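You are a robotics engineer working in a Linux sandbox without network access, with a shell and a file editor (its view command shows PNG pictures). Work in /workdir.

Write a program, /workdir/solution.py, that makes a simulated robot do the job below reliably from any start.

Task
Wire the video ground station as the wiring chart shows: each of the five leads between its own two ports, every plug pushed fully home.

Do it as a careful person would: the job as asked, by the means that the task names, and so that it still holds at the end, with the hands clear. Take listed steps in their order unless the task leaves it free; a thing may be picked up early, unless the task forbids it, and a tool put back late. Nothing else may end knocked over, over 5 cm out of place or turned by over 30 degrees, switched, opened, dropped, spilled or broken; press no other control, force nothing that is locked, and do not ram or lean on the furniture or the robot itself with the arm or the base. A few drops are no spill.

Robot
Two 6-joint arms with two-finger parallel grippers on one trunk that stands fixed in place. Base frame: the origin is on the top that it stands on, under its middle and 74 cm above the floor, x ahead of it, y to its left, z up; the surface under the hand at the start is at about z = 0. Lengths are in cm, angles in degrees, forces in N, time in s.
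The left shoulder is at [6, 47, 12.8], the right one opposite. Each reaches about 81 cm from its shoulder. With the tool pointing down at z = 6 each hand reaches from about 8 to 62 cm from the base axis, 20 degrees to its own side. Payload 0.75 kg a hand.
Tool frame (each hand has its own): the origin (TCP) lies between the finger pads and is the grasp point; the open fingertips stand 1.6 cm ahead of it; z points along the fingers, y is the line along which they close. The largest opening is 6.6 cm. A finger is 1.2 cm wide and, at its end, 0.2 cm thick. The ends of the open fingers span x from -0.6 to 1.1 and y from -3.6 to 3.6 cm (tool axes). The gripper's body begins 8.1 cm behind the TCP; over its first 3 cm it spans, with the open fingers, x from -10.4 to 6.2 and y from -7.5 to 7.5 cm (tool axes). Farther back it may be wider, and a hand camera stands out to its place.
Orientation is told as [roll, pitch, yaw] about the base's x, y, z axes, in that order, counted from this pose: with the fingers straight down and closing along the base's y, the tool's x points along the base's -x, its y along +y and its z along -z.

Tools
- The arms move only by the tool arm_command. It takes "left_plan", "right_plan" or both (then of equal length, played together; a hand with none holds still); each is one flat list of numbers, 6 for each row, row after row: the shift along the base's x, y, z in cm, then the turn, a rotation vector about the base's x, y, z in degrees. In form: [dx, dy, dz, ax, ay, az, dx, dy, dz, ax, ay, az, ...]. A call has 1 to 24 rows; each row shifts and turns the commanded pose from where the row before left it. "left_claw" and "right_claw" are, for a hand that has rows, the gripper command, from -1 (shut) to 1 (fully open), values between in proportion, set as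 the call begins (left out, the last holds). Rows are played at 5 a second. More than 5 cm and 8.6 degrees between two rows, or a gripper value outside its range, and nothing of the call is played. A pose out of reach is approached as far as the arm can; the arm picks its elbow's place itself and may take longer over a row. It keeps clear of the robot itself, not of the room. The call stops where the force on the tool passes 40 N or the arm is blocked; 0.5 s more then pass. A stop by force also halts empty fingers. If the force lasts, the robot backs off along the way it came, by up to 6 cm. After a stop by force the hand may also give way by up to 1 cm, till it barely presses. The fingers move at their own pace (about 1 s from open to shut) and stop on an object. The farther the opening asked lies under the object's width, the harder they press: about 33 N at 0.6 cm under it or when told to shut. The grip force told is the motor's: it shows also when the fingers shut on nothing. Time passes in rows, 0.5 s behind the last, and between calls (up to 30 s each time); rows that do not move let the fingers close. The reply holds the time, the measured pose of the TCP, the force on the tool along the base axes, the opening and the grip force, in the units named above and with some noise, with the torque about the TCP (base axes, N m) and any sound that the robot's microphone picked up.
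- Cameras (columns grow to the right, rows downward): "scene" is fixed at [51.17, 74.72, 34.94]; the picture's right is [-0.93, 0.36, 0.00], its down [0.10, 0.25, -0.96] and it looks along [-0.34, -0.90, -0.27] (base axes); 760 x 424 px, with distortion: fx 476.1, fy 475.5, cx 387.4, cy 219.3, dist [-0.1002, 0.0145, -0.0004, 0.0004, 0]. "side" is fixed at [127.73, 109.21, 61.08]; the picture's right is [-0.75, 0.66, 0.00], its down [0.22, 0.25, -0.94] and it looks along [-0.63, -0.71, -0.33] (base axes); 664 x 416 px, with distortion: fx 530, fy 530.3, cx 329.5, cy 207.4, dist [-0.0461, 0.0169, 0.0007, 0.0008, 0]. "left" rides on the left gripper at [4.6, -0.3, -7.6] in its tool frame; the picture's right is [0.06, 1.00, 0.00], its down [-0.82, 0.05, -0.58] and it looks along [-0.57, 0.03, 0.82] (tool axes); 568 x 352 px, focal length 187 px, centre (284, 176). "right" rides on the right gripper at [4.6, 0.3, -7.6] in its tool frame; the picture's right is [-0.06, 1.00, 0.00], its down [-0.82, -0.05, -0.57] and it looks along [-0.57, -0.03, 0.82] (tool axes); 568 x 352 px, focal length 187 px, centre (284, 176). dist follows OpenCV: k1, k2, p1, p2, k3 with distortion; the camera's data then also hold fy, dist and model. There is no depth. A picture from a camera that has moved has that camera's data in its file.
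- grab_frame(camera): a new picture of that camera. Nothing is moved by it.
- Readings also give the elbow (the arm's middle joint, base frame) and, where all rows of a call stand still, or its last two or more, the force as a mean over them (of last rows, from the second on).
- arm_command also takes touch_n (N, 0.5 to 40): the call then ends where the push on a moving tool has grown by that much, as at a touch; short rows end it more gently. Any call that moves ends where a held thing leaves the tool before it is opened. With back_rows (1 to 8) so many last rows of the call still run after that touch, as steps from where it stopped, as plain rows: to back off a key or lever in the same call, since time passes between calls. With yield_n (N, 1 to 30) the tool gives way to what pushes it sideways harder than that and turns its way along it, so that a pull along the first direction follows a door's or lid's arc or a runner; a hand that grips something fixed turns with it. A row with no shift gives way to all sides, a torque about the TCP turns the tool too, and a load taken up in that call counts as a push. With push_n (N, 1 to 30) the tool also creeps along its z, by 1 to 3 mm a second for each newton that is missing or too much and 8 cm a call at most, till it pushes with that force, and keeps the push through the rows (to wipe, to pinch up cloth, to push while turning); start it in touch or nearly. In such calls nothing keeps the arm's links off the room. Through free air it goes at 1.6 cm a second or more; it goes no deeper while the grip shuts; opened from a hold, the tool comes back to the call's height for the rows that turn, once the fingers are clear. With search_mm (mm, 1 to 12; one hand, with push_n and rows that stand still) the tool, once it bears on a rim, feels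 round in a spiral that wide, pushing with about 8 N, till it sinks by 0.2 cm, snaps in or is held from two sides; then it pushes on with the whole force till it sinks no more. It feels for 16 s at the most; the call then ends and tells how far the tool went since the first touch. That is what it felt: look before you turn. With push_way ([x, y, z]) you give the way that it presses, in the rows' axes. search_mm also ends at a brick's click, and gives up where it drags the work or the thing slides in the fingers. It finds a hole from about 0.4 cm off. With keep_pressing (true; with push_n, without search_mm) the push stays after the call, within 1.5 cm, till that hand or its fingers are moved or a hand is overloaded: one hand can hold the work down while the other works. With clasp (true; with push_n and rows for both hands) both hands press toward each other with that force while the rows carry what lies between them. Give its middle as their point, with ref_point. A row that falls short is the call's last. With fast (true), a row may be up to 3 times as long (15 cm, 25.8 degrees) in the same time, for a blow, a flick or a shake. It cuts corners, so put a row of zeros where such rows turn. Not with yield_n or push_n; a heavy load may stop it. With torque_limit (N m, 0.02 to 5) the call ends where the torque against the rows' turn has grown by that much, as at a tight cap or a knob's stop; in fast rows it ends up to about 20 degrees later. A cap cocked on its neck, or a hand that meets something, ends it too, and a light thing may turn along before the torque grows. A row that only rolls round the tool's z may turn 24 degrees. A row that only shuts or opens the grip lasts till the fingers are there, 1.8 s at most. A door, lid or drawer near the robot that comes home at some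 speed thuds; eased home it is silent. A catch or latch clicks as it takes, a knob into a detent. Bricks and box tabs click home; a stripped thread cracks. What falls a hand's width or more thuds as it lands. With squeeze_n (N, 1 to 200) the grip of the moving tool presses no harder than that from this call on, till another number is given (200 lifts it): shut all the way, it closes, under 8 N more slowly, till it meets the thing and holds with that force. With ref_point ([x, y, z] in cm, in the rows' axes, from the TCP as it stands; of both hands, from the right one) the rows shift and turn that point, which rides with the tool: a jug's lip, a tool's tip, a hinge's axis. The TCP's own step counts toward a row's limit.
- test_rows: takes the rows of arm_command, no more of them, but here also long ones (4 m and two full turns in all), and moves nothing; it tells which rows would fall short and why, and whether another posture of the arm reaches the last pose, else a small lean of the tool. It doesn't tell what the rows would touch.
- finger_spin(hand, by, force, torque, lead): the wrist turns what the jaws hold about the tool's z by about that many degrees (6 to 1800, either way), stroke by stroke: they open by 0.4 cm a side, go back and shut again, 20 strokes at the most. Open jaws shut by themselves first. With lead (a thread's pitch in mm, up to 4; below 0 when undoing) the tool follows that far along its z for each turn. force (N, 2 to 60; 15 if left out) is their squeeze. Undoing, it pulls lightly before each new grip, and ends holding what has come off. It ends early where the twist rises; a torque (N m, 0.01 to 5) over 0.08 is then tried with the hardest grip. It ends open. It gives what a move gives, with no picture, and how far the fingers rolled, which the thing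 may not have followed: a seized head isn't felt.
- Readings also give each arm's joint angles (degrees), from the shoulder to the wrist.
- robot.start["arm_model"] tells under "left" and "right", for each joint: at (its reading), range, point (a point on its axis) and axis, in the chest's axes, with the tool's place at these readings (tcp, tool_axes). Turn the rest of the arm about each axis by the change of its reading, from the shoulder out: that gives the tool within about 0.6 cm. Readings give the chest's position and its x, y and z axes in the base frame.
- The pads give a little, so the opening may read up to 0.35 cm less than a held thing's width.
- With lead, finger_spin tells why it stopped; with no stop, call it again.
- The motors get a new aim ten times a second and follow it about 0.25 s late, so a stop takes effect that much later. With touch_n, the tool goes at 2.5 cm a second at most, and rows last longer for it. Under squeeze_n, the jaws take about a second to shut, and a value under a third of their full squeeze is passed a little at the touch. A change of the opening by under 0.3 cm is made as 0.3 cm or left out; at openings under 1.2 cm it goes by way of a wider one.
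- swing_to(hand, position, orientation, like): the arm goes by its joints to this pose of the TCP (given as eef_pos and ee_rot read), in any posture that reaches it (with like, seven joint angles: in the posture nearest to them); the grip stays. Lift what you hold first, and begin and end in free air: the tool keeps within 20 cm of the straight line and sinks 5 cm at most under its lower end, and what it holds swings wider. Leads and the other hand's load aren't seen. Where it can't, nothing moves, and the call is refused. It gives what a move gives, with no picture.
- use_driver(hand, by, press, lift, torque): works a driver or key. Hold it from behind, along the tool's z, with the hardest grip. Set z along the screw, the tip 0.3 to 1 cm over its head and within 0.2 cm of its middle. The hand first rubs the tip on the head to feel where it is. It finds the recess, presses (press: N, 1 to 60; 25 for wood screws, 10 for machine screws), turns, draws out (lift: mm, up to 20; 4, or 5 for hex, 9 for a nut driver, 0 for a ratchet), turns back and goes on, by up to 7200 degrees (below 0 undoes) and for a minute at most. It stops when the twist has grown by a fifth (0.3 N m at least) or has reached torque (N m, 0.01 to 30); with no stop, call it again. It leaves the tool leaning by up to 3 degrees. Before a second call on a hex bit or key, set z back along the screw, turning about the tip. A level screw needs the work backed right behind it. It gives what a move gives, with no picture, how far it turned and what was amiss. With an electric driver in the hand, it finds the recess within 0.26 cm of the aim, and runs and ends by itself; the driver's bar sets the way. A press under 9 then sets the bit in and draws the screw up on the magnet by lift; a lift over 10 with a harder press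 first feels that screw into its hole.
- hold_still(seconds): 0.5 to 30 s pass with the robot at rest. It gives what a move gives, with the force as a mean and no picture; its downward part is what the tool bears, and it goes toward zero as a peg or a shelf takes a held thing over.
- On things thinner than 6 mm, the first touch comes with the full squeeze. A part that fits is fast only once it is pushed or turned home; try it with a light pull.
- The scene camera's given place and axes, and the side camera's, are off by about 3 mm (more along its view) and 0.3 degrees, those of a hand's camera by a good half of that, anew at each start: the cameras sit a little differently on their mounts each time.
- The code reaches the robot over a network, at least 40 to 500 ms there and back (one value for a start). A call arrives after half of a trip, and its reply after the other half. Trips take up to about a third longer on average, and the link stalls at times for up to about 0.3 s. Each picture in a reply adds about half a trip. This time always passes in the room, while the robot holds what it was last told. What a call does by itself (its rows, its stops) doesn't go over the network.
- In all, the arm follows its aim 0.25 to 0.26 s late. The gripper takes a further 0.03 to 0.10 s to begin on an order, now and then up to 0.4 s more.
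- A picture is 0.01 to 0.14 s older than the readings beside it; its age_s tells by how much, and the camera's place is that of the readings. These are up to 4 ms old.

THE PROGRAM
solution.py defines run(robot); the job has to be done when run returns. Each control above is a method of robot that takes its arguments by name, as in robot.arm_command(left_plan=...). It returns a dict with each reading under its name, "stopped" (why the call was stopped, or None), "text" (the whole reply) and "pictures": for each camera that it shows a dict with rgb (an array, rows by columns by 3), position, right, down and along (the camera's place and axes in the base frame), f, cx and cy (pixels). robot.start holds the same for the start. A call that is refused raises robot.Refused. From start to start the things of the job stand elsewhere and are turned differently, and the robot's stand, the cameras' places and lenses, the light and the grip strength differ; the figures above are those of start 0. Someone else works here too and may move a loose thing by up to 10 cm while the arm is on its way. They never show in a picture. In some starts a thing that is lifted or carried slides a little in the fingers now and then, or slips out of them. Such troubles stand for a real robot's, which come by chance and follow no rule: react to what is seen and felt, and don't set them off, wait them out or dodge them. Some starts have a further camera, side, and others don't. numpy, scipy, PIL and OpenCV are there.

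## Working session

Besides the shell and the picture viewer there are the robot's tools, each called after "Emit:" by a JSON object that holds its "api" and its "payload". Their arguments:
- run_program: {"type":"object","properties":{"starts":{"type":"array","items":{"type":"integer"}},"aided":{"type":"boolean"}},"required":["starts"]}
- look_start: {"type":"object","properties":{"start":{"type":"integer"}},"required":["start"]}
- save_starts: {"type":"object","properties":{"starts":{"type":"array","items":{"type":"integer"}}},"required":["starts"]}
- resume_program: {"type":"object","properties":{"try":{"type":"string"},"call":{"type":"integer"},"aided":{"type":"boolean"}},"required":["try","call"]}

Start 0 reads:
t: 0.0
left_eef_pos: [32.31, 14.19, 24.49]
left_ee_rot: [0.8, 0.6, -0.3]
left_contact_force: [0.9, 0.1, -0.4]
left_torque: [-0.01, -0.04, 0.0]
left_opening: 6.59
left_grasp_force: 0.2
left_joint angles: [51.3, 13.2, 0.0, 69.6, 0.0, 98.3, 50.9]
left_elbow: [13.89, 37.1, 40.7]
right_eef_pos: [31.26, -16.2, 24.54]
right_ee_rot: [-0.6, 0.6, 0.3]
right_contact_force: [0.7, 0.2, -0.8]
right_torque: [-0.03, 0.02, 0.04]
right_opening: 6.59
right_grasp_force: 0.1
right_joint angles: [50.6, 8.4, 0.0, 76.0, 0.2, 96.5, 50.3]
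right_elbow: [12.48, -39.1, 41.6]
chest position: [-0.01, -0.0, 12.8]
chest axes: [[1.0, 0.0, 0.0], [0.0, 1.0, 0.0], [0.0, 0.0, 1.0]]
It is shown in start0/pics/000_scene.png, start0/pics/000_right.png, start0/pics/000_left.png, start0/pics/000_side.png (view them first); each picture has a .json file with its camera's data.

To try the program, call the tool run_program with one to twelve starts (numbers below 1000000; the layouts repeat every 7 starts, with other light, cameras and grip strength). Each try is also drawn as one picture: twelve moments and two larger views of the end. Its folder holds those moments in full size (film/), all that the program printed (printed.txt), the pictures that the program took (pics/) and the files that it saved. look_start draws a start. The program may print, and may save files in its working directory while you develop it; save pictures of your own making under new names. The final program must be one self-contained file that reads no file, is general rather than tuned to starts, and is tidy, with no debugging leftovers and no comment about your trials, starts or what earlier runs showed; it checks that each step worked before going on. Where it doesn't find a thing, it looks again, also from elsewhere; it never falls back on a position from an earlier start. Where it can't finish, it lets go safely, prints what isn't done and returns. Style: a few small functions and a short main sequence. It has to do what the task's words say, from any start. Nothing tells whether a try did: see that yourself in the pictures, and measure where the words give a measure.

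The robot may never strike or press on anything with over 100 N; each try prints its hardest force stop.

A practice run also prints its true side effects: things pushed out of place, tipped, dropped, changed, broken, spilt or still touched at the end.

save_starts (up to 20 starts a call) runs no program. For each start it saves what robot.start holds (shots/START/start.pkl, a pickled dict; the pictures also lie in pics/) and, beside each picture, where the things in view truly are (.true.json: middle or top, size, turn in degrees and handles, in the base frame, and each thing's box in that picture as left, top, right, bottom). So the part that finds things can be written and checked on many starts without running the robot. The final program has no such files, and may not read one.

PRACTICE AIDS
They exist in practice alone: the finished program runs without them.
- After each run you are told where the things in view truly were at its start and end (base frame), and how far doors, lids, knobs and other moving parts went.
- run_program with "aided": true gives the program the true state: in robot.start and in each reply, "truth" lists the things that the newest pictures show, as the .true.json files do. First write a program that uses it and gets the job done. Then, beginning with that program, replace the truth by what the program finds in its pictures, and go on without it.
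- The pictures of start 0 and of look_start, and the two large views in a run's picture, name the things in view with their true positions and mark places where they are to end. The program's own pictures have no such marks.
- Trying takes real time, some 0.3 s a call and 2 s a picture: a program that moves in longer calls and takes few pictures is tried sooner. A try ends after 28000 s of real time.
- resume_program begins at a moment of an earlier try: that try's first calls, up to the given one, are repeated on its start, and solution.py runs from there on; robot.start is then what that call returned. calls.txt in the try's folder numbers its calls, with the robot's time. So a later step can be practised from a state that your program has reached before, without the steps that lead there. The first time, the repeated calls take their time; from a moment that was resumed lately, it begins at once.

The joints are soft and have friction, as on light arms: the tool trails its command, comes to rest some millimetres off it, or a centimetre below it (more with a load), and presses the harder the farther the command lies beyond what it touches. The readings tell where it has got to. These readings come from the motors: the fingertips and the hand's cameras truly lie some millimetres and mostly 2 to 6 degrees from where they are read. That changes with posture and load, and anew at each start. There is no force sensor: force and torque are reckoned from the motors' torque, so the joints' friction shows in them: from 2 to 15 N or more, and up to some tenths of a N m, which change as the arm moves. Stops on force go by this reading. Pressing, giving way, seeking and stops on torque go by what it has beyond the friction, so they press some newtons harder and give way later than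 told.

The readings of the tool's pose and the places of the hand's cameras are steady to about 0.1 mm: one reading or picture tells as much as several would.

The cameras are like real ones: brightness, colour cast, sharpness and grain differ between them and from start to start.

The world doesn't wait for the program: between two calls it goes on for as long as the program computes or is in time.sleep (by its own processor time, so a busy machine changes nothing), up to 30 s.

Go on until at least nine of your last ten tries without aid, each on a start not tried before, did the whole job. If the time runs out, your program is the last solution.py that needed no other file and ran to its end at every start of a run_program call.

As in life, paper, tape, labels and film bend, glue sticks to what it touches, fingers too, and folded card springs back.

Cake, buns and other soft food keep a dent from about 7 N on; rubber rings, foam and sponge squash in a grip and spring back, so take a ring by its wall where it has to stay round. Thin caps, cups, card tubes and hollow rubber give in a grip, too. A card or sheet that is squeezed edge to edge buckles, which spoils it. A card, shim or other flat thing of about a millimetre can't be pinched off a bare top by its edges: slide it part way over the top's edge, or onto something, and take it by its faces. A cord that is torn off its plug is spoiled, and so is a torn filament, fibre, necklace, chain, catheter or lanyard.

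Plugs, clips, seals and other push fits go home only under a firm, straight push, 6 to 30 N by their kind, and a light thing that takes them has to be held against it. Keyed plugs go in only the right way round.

```bash
cd /workdir; ls -laR . | head -50; for f in start0/pics/*.json; do echo $f; cat $f; echo; done; nproc; python3 -V
```

```text
.:
total 16
drwxr-xr-x  4 agent agent 4096 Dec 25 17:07 .
drwxr-xr-x 22 root  root  4096 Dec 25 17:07 ..
drwxr-xr-x  2 agent agent 4096 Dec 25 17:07 pics
drwxr-xr-x  3 agent agent 4096 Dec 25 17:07 start0

./pics:
total 8
drwxr-xr-x 2 agent agent 4096 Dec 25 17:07 .
drwxr-xr-x 4 agent agent 4096 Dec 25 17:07 ..

./start0:
total 12
drwxr-xr-x 3 agent agent 4096 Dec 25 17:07 .
drwxr-xr-x 4 agent agent 4096 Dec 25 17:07 ..
drwxr-xr-x 2 agent agent 4096 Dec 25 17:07 pics

./start0/pics:
total 1400
drwxr-xr-x 2 agent agent   4096 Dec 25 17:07 .
drwxr-xr-x 3 agent agent   4096 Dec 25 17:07 ..
-rw-r--r-- 1 agent agent    194 Jan  1  1970 000_left.json
-rw-r--r-- 1 agent agent 283027 Jan  1  1970 000_left.png
-rw-r--r-- 1 agent agent    197 Jan  1  1970 000_right.json
-rw-r--r-- 1 agent agent 272086 Jan  1  1970 000_right.png
-rw-r--r-- 1 agent agent    273 Jan  1  1970 000_scene.json
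-rw-r--r-- 1 agent agent 397794 Jan  1  1970 000_scene.png
-rw-r--r-- 1 agent agent    275 Jan  1  1970 000_side.json
-rw-r--r-- 1 agent agent 445508 Jan  1  1970 000_side.png
start0/pics/000_left.json
{"position": [27.64, 13.83, 32.11], "right": [-0.0533, 0.9984, 0.0149], "down": [0.8234, 0.0356, 0.5664], "along": [0.565, 0.0425, -0.8241], "f": 187.2, "cx": 284.0, "cy": 176.0, "age_s": 0.088}
start0/pics/000_right.json
{"position": [26.68, -15.76, 32.19], "right": [0.056, 0.9984, -0.0098], "down": [0.8237, -0.0407, 0.5656], "along": [0.5643, -0.0398, -0.8247], "f": 187.2, "cx": 284.0, "cy": 176.0, "age_s": 0.069}
start0/pics/000_scene.json
{"position": [51.17, 74.72, 34.94], "right": [-0.9343, 0.3565, 0.0], "down": [0.0969, 0.254, -0.9623], "along": [-0.3431, -0.8991, -0.2718], "f": 476.1, "cx": 387.4, "cy": 219.3, "fy": 475.5, "dist": [-0.1002, 0.0145, -0.0004, 0.0004, 0], "model": "radial", "age_s": 0.079}
start0/pics/000_side.json
{"position": [127.73, 109.21, 61.08], "right": [-0.7487, 0.6629, 0.0], "down": [0.2177, 0.2459, -0.9445], "along": [-0.6261, -0.7072, -0.3284], "f": 530.0, "cx": 329.5, "cy": 207.4, "fy": 530.3, "dist": [-0.0461, 0.0169, 0.0007, 0.0008, 0], "model": "radial", "age_s": 0.078}
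2
Python 3.13.15
```

View /workdir/start0/pics/000_scene.png

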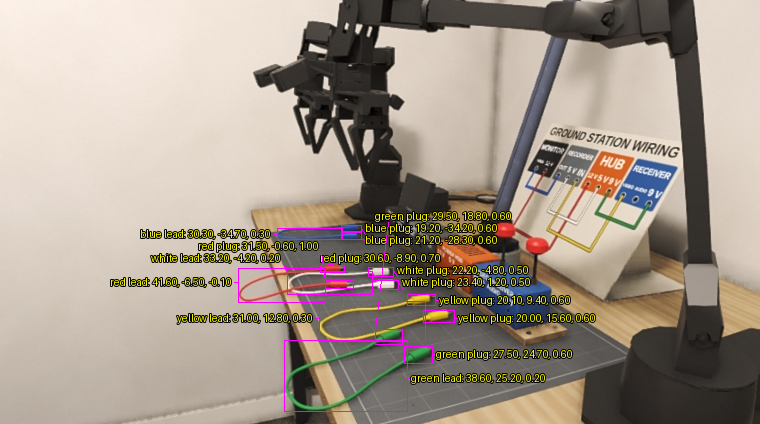

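View /workdir/start0/pics/000_right.png

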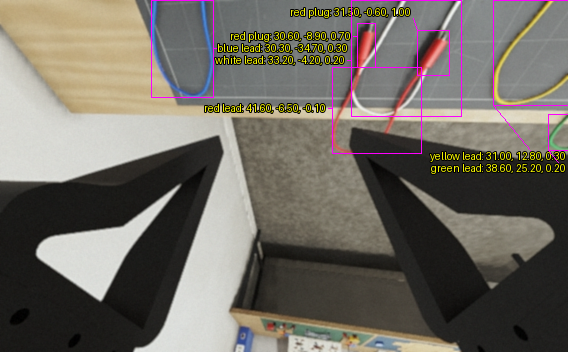

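View /workdir/start0/pics/000_left.png

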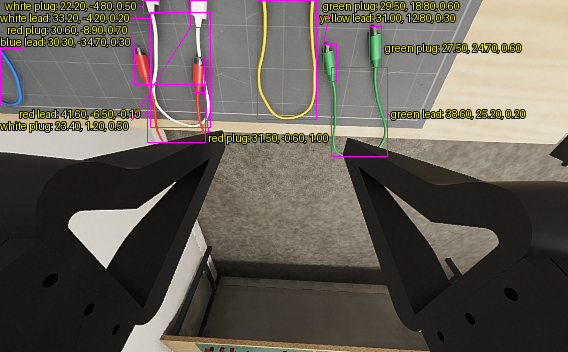

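View /workdir/start0/pics/000_side.png

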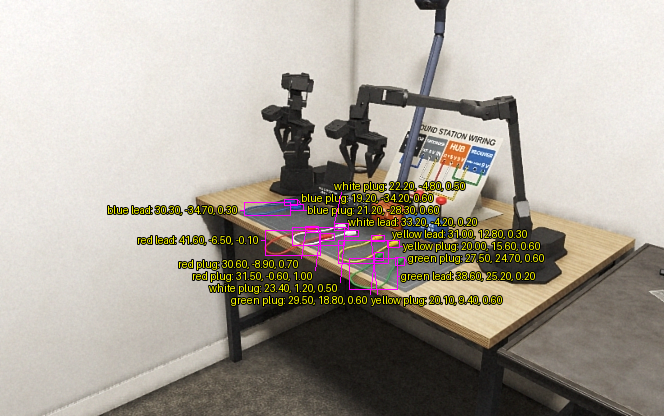

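Emit:
{"api": "save_starts", "payload": {"starts": [0,1,2,3,4,5,6,7,8,9,10,11,12,13]}}

```text
shots/0: start.pkl, pics/000_scene.true.json, pics/000_right.true.json, pics/000_left.true.json, pics/000_side.true.json
shots/1: start.pkl, pics/000_scene.true.json, pics/000_right.true.json, pics/000_left.true.json, pics/000_side.true.json
shots/2: start.pkl, pics/000_scene.true.json, pics/000_right.true.json, pics/000_left.true.json, pics/000_side.true.json
shots/3: start.pkl, pics/000_scene.true.json, pics/000_right.true.json, pics/000_left.true.json, pics/000_side.true.json
shots/4: start.pkl, pics/000_scene.true.json, pics/000_right.true.json, pics/000_left.true.json, pics/000_side.true.json
shots/5: start.pkl, pics/000_scene.true.json, pics/000_right.true.json, pics/000_left.true.json, pics/000_side.true.json
shots/6: start.pkl, pics/000_scene.true.json, pics/000_right.true.json, pics/000_left.true.json, pics/000_side.true.json
shots/7: start.pkl, pics/000_scene.true.json, pics/000_right.true.json, pics/000_left.true.json, pics/000_side.true.json
shots/8: start.pkl, pics/000_scene.true.json, pics/000_right.true.json, pics/000_left.true.json, pics/000_side.true.json
shots/9: start.pkl, pics/000_scene.true.json, pics/000_right.true.json, pics/000_left.true.json, pics/000_side.true.json
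shots/10: start.pkl, pics/000_scene.true.json, pics/000_right.true.json, pics/000_left.true.json, pics/000_side.true.json
shots/11: start.pkl, pics/000_scene.true.json, pics/000_right.true.json, pics/000_left.true.json, pics/000_side.true.json
shots/12: start.pkl, pics/000_scene.true.json, pics/000_right.true.json, pics/000_left.true.json, pics/000_side.true.json
shots/13: start.pkl, pics/000_scene.true.json, pics/000_right.true.json, pics/000_left.true.json, pics/000_side.true.json
```

```bash
cd /workdir; ls shots/0 shots/0/pics; cat shots/0/pics/000_scene.true.json; echo; python3 -c "
import pickle
d=pickle.load(open('shots/0/start.pkl','rb'))
for k,v in d.items():
    if k=='pictures':
        for c,p in v.items(): print(c,{a:(b.shape if hasattr(b,'shape') else b) for a,b in p.items()})
    else: print(k,repr(v))
"; pip list 2>/dev/null
```

```text
shots/0:
pics
start.pkl

shots/0/pics:
000_left.json
000_left.png
000_left.true.json
000_right.json
000_right.png
000_right.true.json
000_scene.json
000_scene.png
000_scene.true.json
000_side.json
000_side.png
000_side.true.json
{"time_s": 0.0, "things": [{"name": "blue lead", "centre": [30.3, -34.7, 0.3], "corners": [[21.2, -34.9, 0.6], [35.2, -39.1, 0.2], [36.7, -33.9, 0.2], [23.2, -29.0, 0.6]], "top_z": 0.6, "box": [277, 228, 342, 239]}, {"name": "blue plug", "centre": [19.2, -34.2, 0.6], "size": [2.1, 1.2, 4.7], "yaw": 71.0, "tilt": 90, "foot_top_z": [0.0, 1.2], "box": [341, 225, 361, 231]}, {"name": "blue plug", "centre": [21.2, -28.3, 0.6], "size": [2.1, 1.2, 4.7], "yaw": 71.0, "tilt": 90, "foot_top_z": [0.0, 1.2], "box": [341, 232, 361, 239]}, {"name": "red lead", "centre": [41.6, -6.5, -0.1], "corners": [[32.8, -9.1, 0.8], [46.9, -10.2, -1.0], [47.4, -3.9, -1.1], [33.6, -1.2, 1.1]], "top_z": 1.1, "box": [238, 268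, 325, 302]}, {"name": "red plug", "centre": [30.6, -8.9, 0.7], "size": [1.3, 1.3, 4.8], "yaw": 85.0, "tilt": 87, "foot_top_z": [-0.1, 1.5], "box": [320, 265, 344, 272]}, {"name": "red plug", "centre": [31.5, -0.6, 1.0], "size": [1.3, 1.3, 4.8], "yaw": 74.0, "tilt": 89, "foot_top_z": [0.3, 1.8], "box": [325, 280, 353, 288]}, {"name": "white lead", "centre": [33.2, -4.2, 0.2], "corners": [[24.3, -5.3, 0.5], [37.4, -8.8, 0.2], [39.3, -2.2, 0.2], [25.5, 0.6, 0.5]], "top_z": 0.5, "box": [287, 271, 372, 294]}, {"name": "white plug", "centre": [22.2, -4.8, 0.5], "size": [1.8, 1.1, 4.7], "yaw": 78.0, "tilt": 90, "foot_top_z": [-0.1, 1.1], "box": [368, 267, 393, 276]}, {"name": "white plug", "centre": [23.4, 1.2, 0.5], "size": [1.8, 1.1, 4.7], "yaw": 75.0, "tilt": 90, "foot_top_z": [-0.1, 1.1], "box": [372, 280, 398, 289]}, {"name": "yellow lead", "centre": [31.0, 12.8, 0.3], "corners": [[22.4, 15.7, 0.6], [22.5, 9.5, 0.6], [37.0, 10.5, 0.2], [36.4, 16.3, 0.2]], "top_z": 0.6, "box": [319, 301, 425, 341]}, {"name": "yellow plug", "centre": [20.1, 9.4, 0.6], "size": [1.3, 1.3, 5.2], "yaw": 92.0, "tilt": 90, "foot_top_z": [0.0, 1.3], "box": [407, 294, 435, 305]}, {"name": "yellow plug", "centre": [20.0, 15.6, 0.6], "size": [1.3, 1.3, 5.2], "yaw": 92.0, "tilt": 90, "foot_top_z": [0.0, 1.3], "box": [423, 310, 454, 322]}, {"name": "green lead", "centre": [38.6, 25.2, 0.2], "corners": [[29.6, 25.4, 0.6], [31.6, 19.5, 0.6], [44.6, 23.5, 0.0], [42.8, 30.2, 0.1]], "top_z": 0.6, "box": [284, 340, 407, 411]}, {"name": "green plug", "centre": [29.5, 18.8, 0.6], "size": [1.3, 1.3, 4.8], "yaw": 109.0, "tilt": 90, "foot_top_z": [0.0, 1.3], "box": [375, 329, 402, 344]}, {"name": "green plug", "centre": [27.5, 24.7, 0.6], "size": [1.3, 1.3, 4.8], "yaw": 109.0, "tilt": 90, "foot_top_z": [0.0, 1.3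], "box": [404, 346, 432, 363]}]}
stopped None
text 't: 0.0\nleft_eef_pos: [32.31, 14.19, 24.49]\nleft_ee_rot: [0.8, 0.6, -0.3]\nleft_contact_force: [0.9, 0.1, -0.4]\nleft_torque: [-0.01, -0.04, 0.0]\nleft_opening: 6.59\nleft_grasp_force: 0.2\nleft_joint angles: [51.3, 13.2, 0.0, 69.6, 0.0, 98.3, 50.9]\nleft_elbow: [13.89, 37.1, 40.7]\nright_eef_pos: [31.26, -16.2, 24.54]\nright_ee_rot: [-0.6, 0.6, 0.3]\nright_contact_force: [0.7, 0.2, -0.8]\nright_torque: [-0.03, 0.02, 0.04]\nright_opening: 6.59\nright_grasp_force: 0.1\nright_joint angles: [50.6, 8.4, 0.0, 76.0, 0.2, 96.5, 50.3]\nright_elbow: [12.48, -39.1, 41.6]\nchest position: [-0.01, -0.0, 12.8]\nchest axes: [[1.0, 0.0, 0.0], [0.0, 1.0, 0.0], [0.0, 0.0, 1.0]]'
t 0.0
left_eef_pos [32.31, 14.19, 24.49]
left_ee_rot [0.8, 0.6, -0.3]
left_contact_force [0.9, 0.1, -0.4]
left_torque [-0.01, -0.04, 0.0]
left_opening 6.59
left_grasp_force 0.2
left_joint angles [51.3, 13.2, 0.0, 69.6, 0.0, 98.3, 50.9]
left_elbow [13.89, 37.1, 40.7]
right_eef_pos [31.26, -16.2, 24.54]
right_ee_rot [-0.6, 0.6, 0.3]
right_contact_force [0.7, 0.2, -0.8]
right_torque [-0.03, 0.02, 0.04]
right_opening 6.59
right_grasp_force 0.1
right_joint angles [50.6, 8.4, 0.0, 76.0, 0.2, 96.5, 50.3]
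right_elbow [12.48, -39.1, 41.6]
chest position [-0.01, -0.0, 12.8]
chest axes [[1.0, 0.0, 0.0], [0.0, 1.0, 0.0], [0.0, 0.0, 1.0]]
scene {'position': (3,), 'right': (3,), 'down': (3,), 'along': (3,), 'f': 476.1, 'cx': 387.4, 'cy': 219.3, 'fy': 475.5, 'dist': (5,), 'model': 'radial', 'age_s': 0.079, 'rgb': (424, 760, 3)}
right {'position': (3,), 'right': (3,), 'down': (3,), 'along': (3,), 'f': 187.2, 'cx': 284.0, 'cy': 176.0, 'age_s': 0.069, 'rgb': (352, 568, 3)}
left {'position': (3,), 'right': (3,), 'down': (3,), 'along': (3,), 'f': 187.2, 'cx': 284.0, 'cy': 176.0, 'age_s': 0.088, 'rgb': (352, 568, 3)}
side {'position': (3,), 'right': (3,), 'down': (3,), 'along': (3,), 'f': 530.0, 'cx': 329.5, 'cy': 207.4, 'fy': 530.3, 'dist': (5,), 'model': 'radial', 'age_s': 0.078, 'rgb': (416, 664, 3)}
arm_model {'left': {'at': [51.27, 13.18, 0.0, 69.56, 0.01, 98.26, 50.9], 'range': [[-175.0, 175.0], [-104.0, 70.0], [0.0, 0.0], [2.0, 178.0], [-175.0, 175.0], [-105.0, 126.0], [-175.0, 175.0]], 'point': [[6.0, 47.0, -4.8], [6.0, 47.0, 0.0], [6.0, 47.0, 0.0], [13.91, 37.14, 27.86], [26.32, 21.66, 30.38], [32.53, 13.93, 31.65], [32.41, 14.07, 21.18]], 'axis': [[0.0, 0.0, -1.0], [0.7801, 0.6256, 0.0], [0.0, 0.0, 0.0], [0.7801, 0.6256, 0.0], [-0.6206, 0.7738, -0.1264], [0.7801, 0.6256, -0.0001], [0.011, -0.0135, 0.9998]], 'slides': [False, False, False, False, False, False, False], 'tcp': [32.31, 14.2, 11.68], 'tool_axes': [[-0.9999, 0.0056, 0.0103], [0.0058, 0.9999, 0.0134], [-0.0102, 0.0135, -0.9999]]}, 'right': {'at': [50.58, 8.42, 0.0, 76.0, 0.15, 96.46, 50.28], 'range': [[-175.0, 175.0], [-104.0, 70.0], [0.0, 0.0], [2.0, 178.0], [-175.0, 175.0], [-105.0, 126.0], [-175.0, 175.0]], 'point': [[6.0, -47.0, -4.8], [6.0, -47.0, 0.0], [6.0, -47.0, 0.0], [12.53, -39.05, 28.81], [25.17, -23.68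, 30.75], [31.49, -15.99, 31.72], [31.37, -16.1, 21.25]], 'axis': [[0.0, 0.0, 1.0], [-0.7725, 0.635, 0.0], [0.0, 0.0, 0.0], [-0.7725, 0.635, 0.0], [0.632, 0.7689, 0.0972], [-0.7727, 0.6348, 0.0026], [-0.0118, -0.0103, -0.9999]], 'slides': [False, False, False, False, False, False, False], 'tcp': [31.26, -16.19, 11.75], 'tool_axes': [[-0.9999, -0.0047, 0.0111], [-0.0049, 0.9999, -0.0102], [-0.011, -0.0102, -0.9999]]}}
```

```bash
cd /workdir; mkdir -p v; python3 -c "
import cv2,numpy as np
for s in range(0,7):
    im=cv2.imread(f'shots/{s}/pics/000_scene.png'); print(s,im.shape, open(f'shots/{s}/pics/000_scene.json').read())
    cv2.imwrite(f'v/scene{s}.png',cv2.resize(im,None,fx=2,fy=2,interpolation=cv2.INTER_CUBIC))
"
```

```text
0 (424, 760, 3) {"position": [51.17, 74.72, 34.94], "right": [-0.9343, 0.3565, 0.0], "down": [0.0969, 0.254, -0.9623], "along": [-0.3431, -0.8991, -0.2718], "f": 476.1, "cx": 387.4, "cy": 219.3, "fy": 475.5, "dist": [-0.1002, 0.0145, -0.0004, 0.0004, 0], "model": "radial", "age_s": 0.079}
1 (424, 760, 3) {"position": [66.07, 66.74, 49.31], "right": [-0.8428, 0.5382, 0.0], "down": [0.2579, 0.4039, -0.8777], "along": [-0.4724, -0.7397, -0.4792], "f": 539.1, "cx": 387.4, "cy": 219.3, "fy": 538.5, "dist": [-0.1002, 0.0145, -0.0004, 0.0004, 0], "model": "radial", "age_s": 0.101}
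2 (424, 760, 3) {"position": [91.05, 54.96, 35.67], "right": [-0.6792, 0.734, 0.0], "down": [0.1821, 0.1685, -0.9687], "along": [-0.711, -0.658, -0.248], "f": 535.3, "cx": 387.4, "cy": 219.3, "fy": 534.7, "dist": [-0.1002, 0.0145, -0.0004, 0.0004, 0], "model": "radial", "age_s": 0.094}
3 (424, 760, 3) {"position": [75.32, 46.84, 77.85], "right": [-0.707, 0.7072, 0.0], "down": [0.4962, 0.496, -0.7126], "along": [-0.504, -0.5038, -0.7016], "f": 539.1, "cx": 387.4, "cy": 219.3, "fy": 538.5, "dist": [-0.1002, 0.0145, -0.0004, 0.0004, 0], "model": "radial", "age_s": 0.028}
4 (424, 760, 3) {"position": [84.91, 62.84, 39.71], "right": [-0.7179, 0.6961, 0.0], "down": [0.1893, 0.1952, -0.9623], "along": [-0.6699, -0.6909, -0.2719], "f": 539.1, "cx": 387.4, "cy": 219.3, "fy": 538.5, "dist": [-0.1002, 0.0145, -0.0004, 0.0004, 0], "model": "radial", "age_s": 0.078}
5 (424, 760, 3) {"position": [58.81, 75.58, 40.7], "right": [-0.8904, 0.4551, 0.0], "down": [0.148, 0.2894, -0.9457], "along": [-0.4304, -0.8421, -0.3251], "f": 496.0, "cx": 387.4, "cy": 219.3, "fy": 495.5, "dist": [-0.1002, 0.0145, -0.0004, 0.0004, 0], "model": "radial", "age_s": 0.078}
6 (424, 760, 3) {"position": [41.2, 77.63, 45.81], "right": [-0.9759, 0.2181, 0.0], "down": [0.0966, 0.4323, -0.8965], "along": [-0.1955, -0.8749, -0.443], "f": 539.1, "cx": 387.4, "cy": 219.3, "fy": 538.5, "dist": [-0.1002, 0.0145, -0.0004, 0.0004, 0], "model": "radial", "age_s": 0.11}
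```

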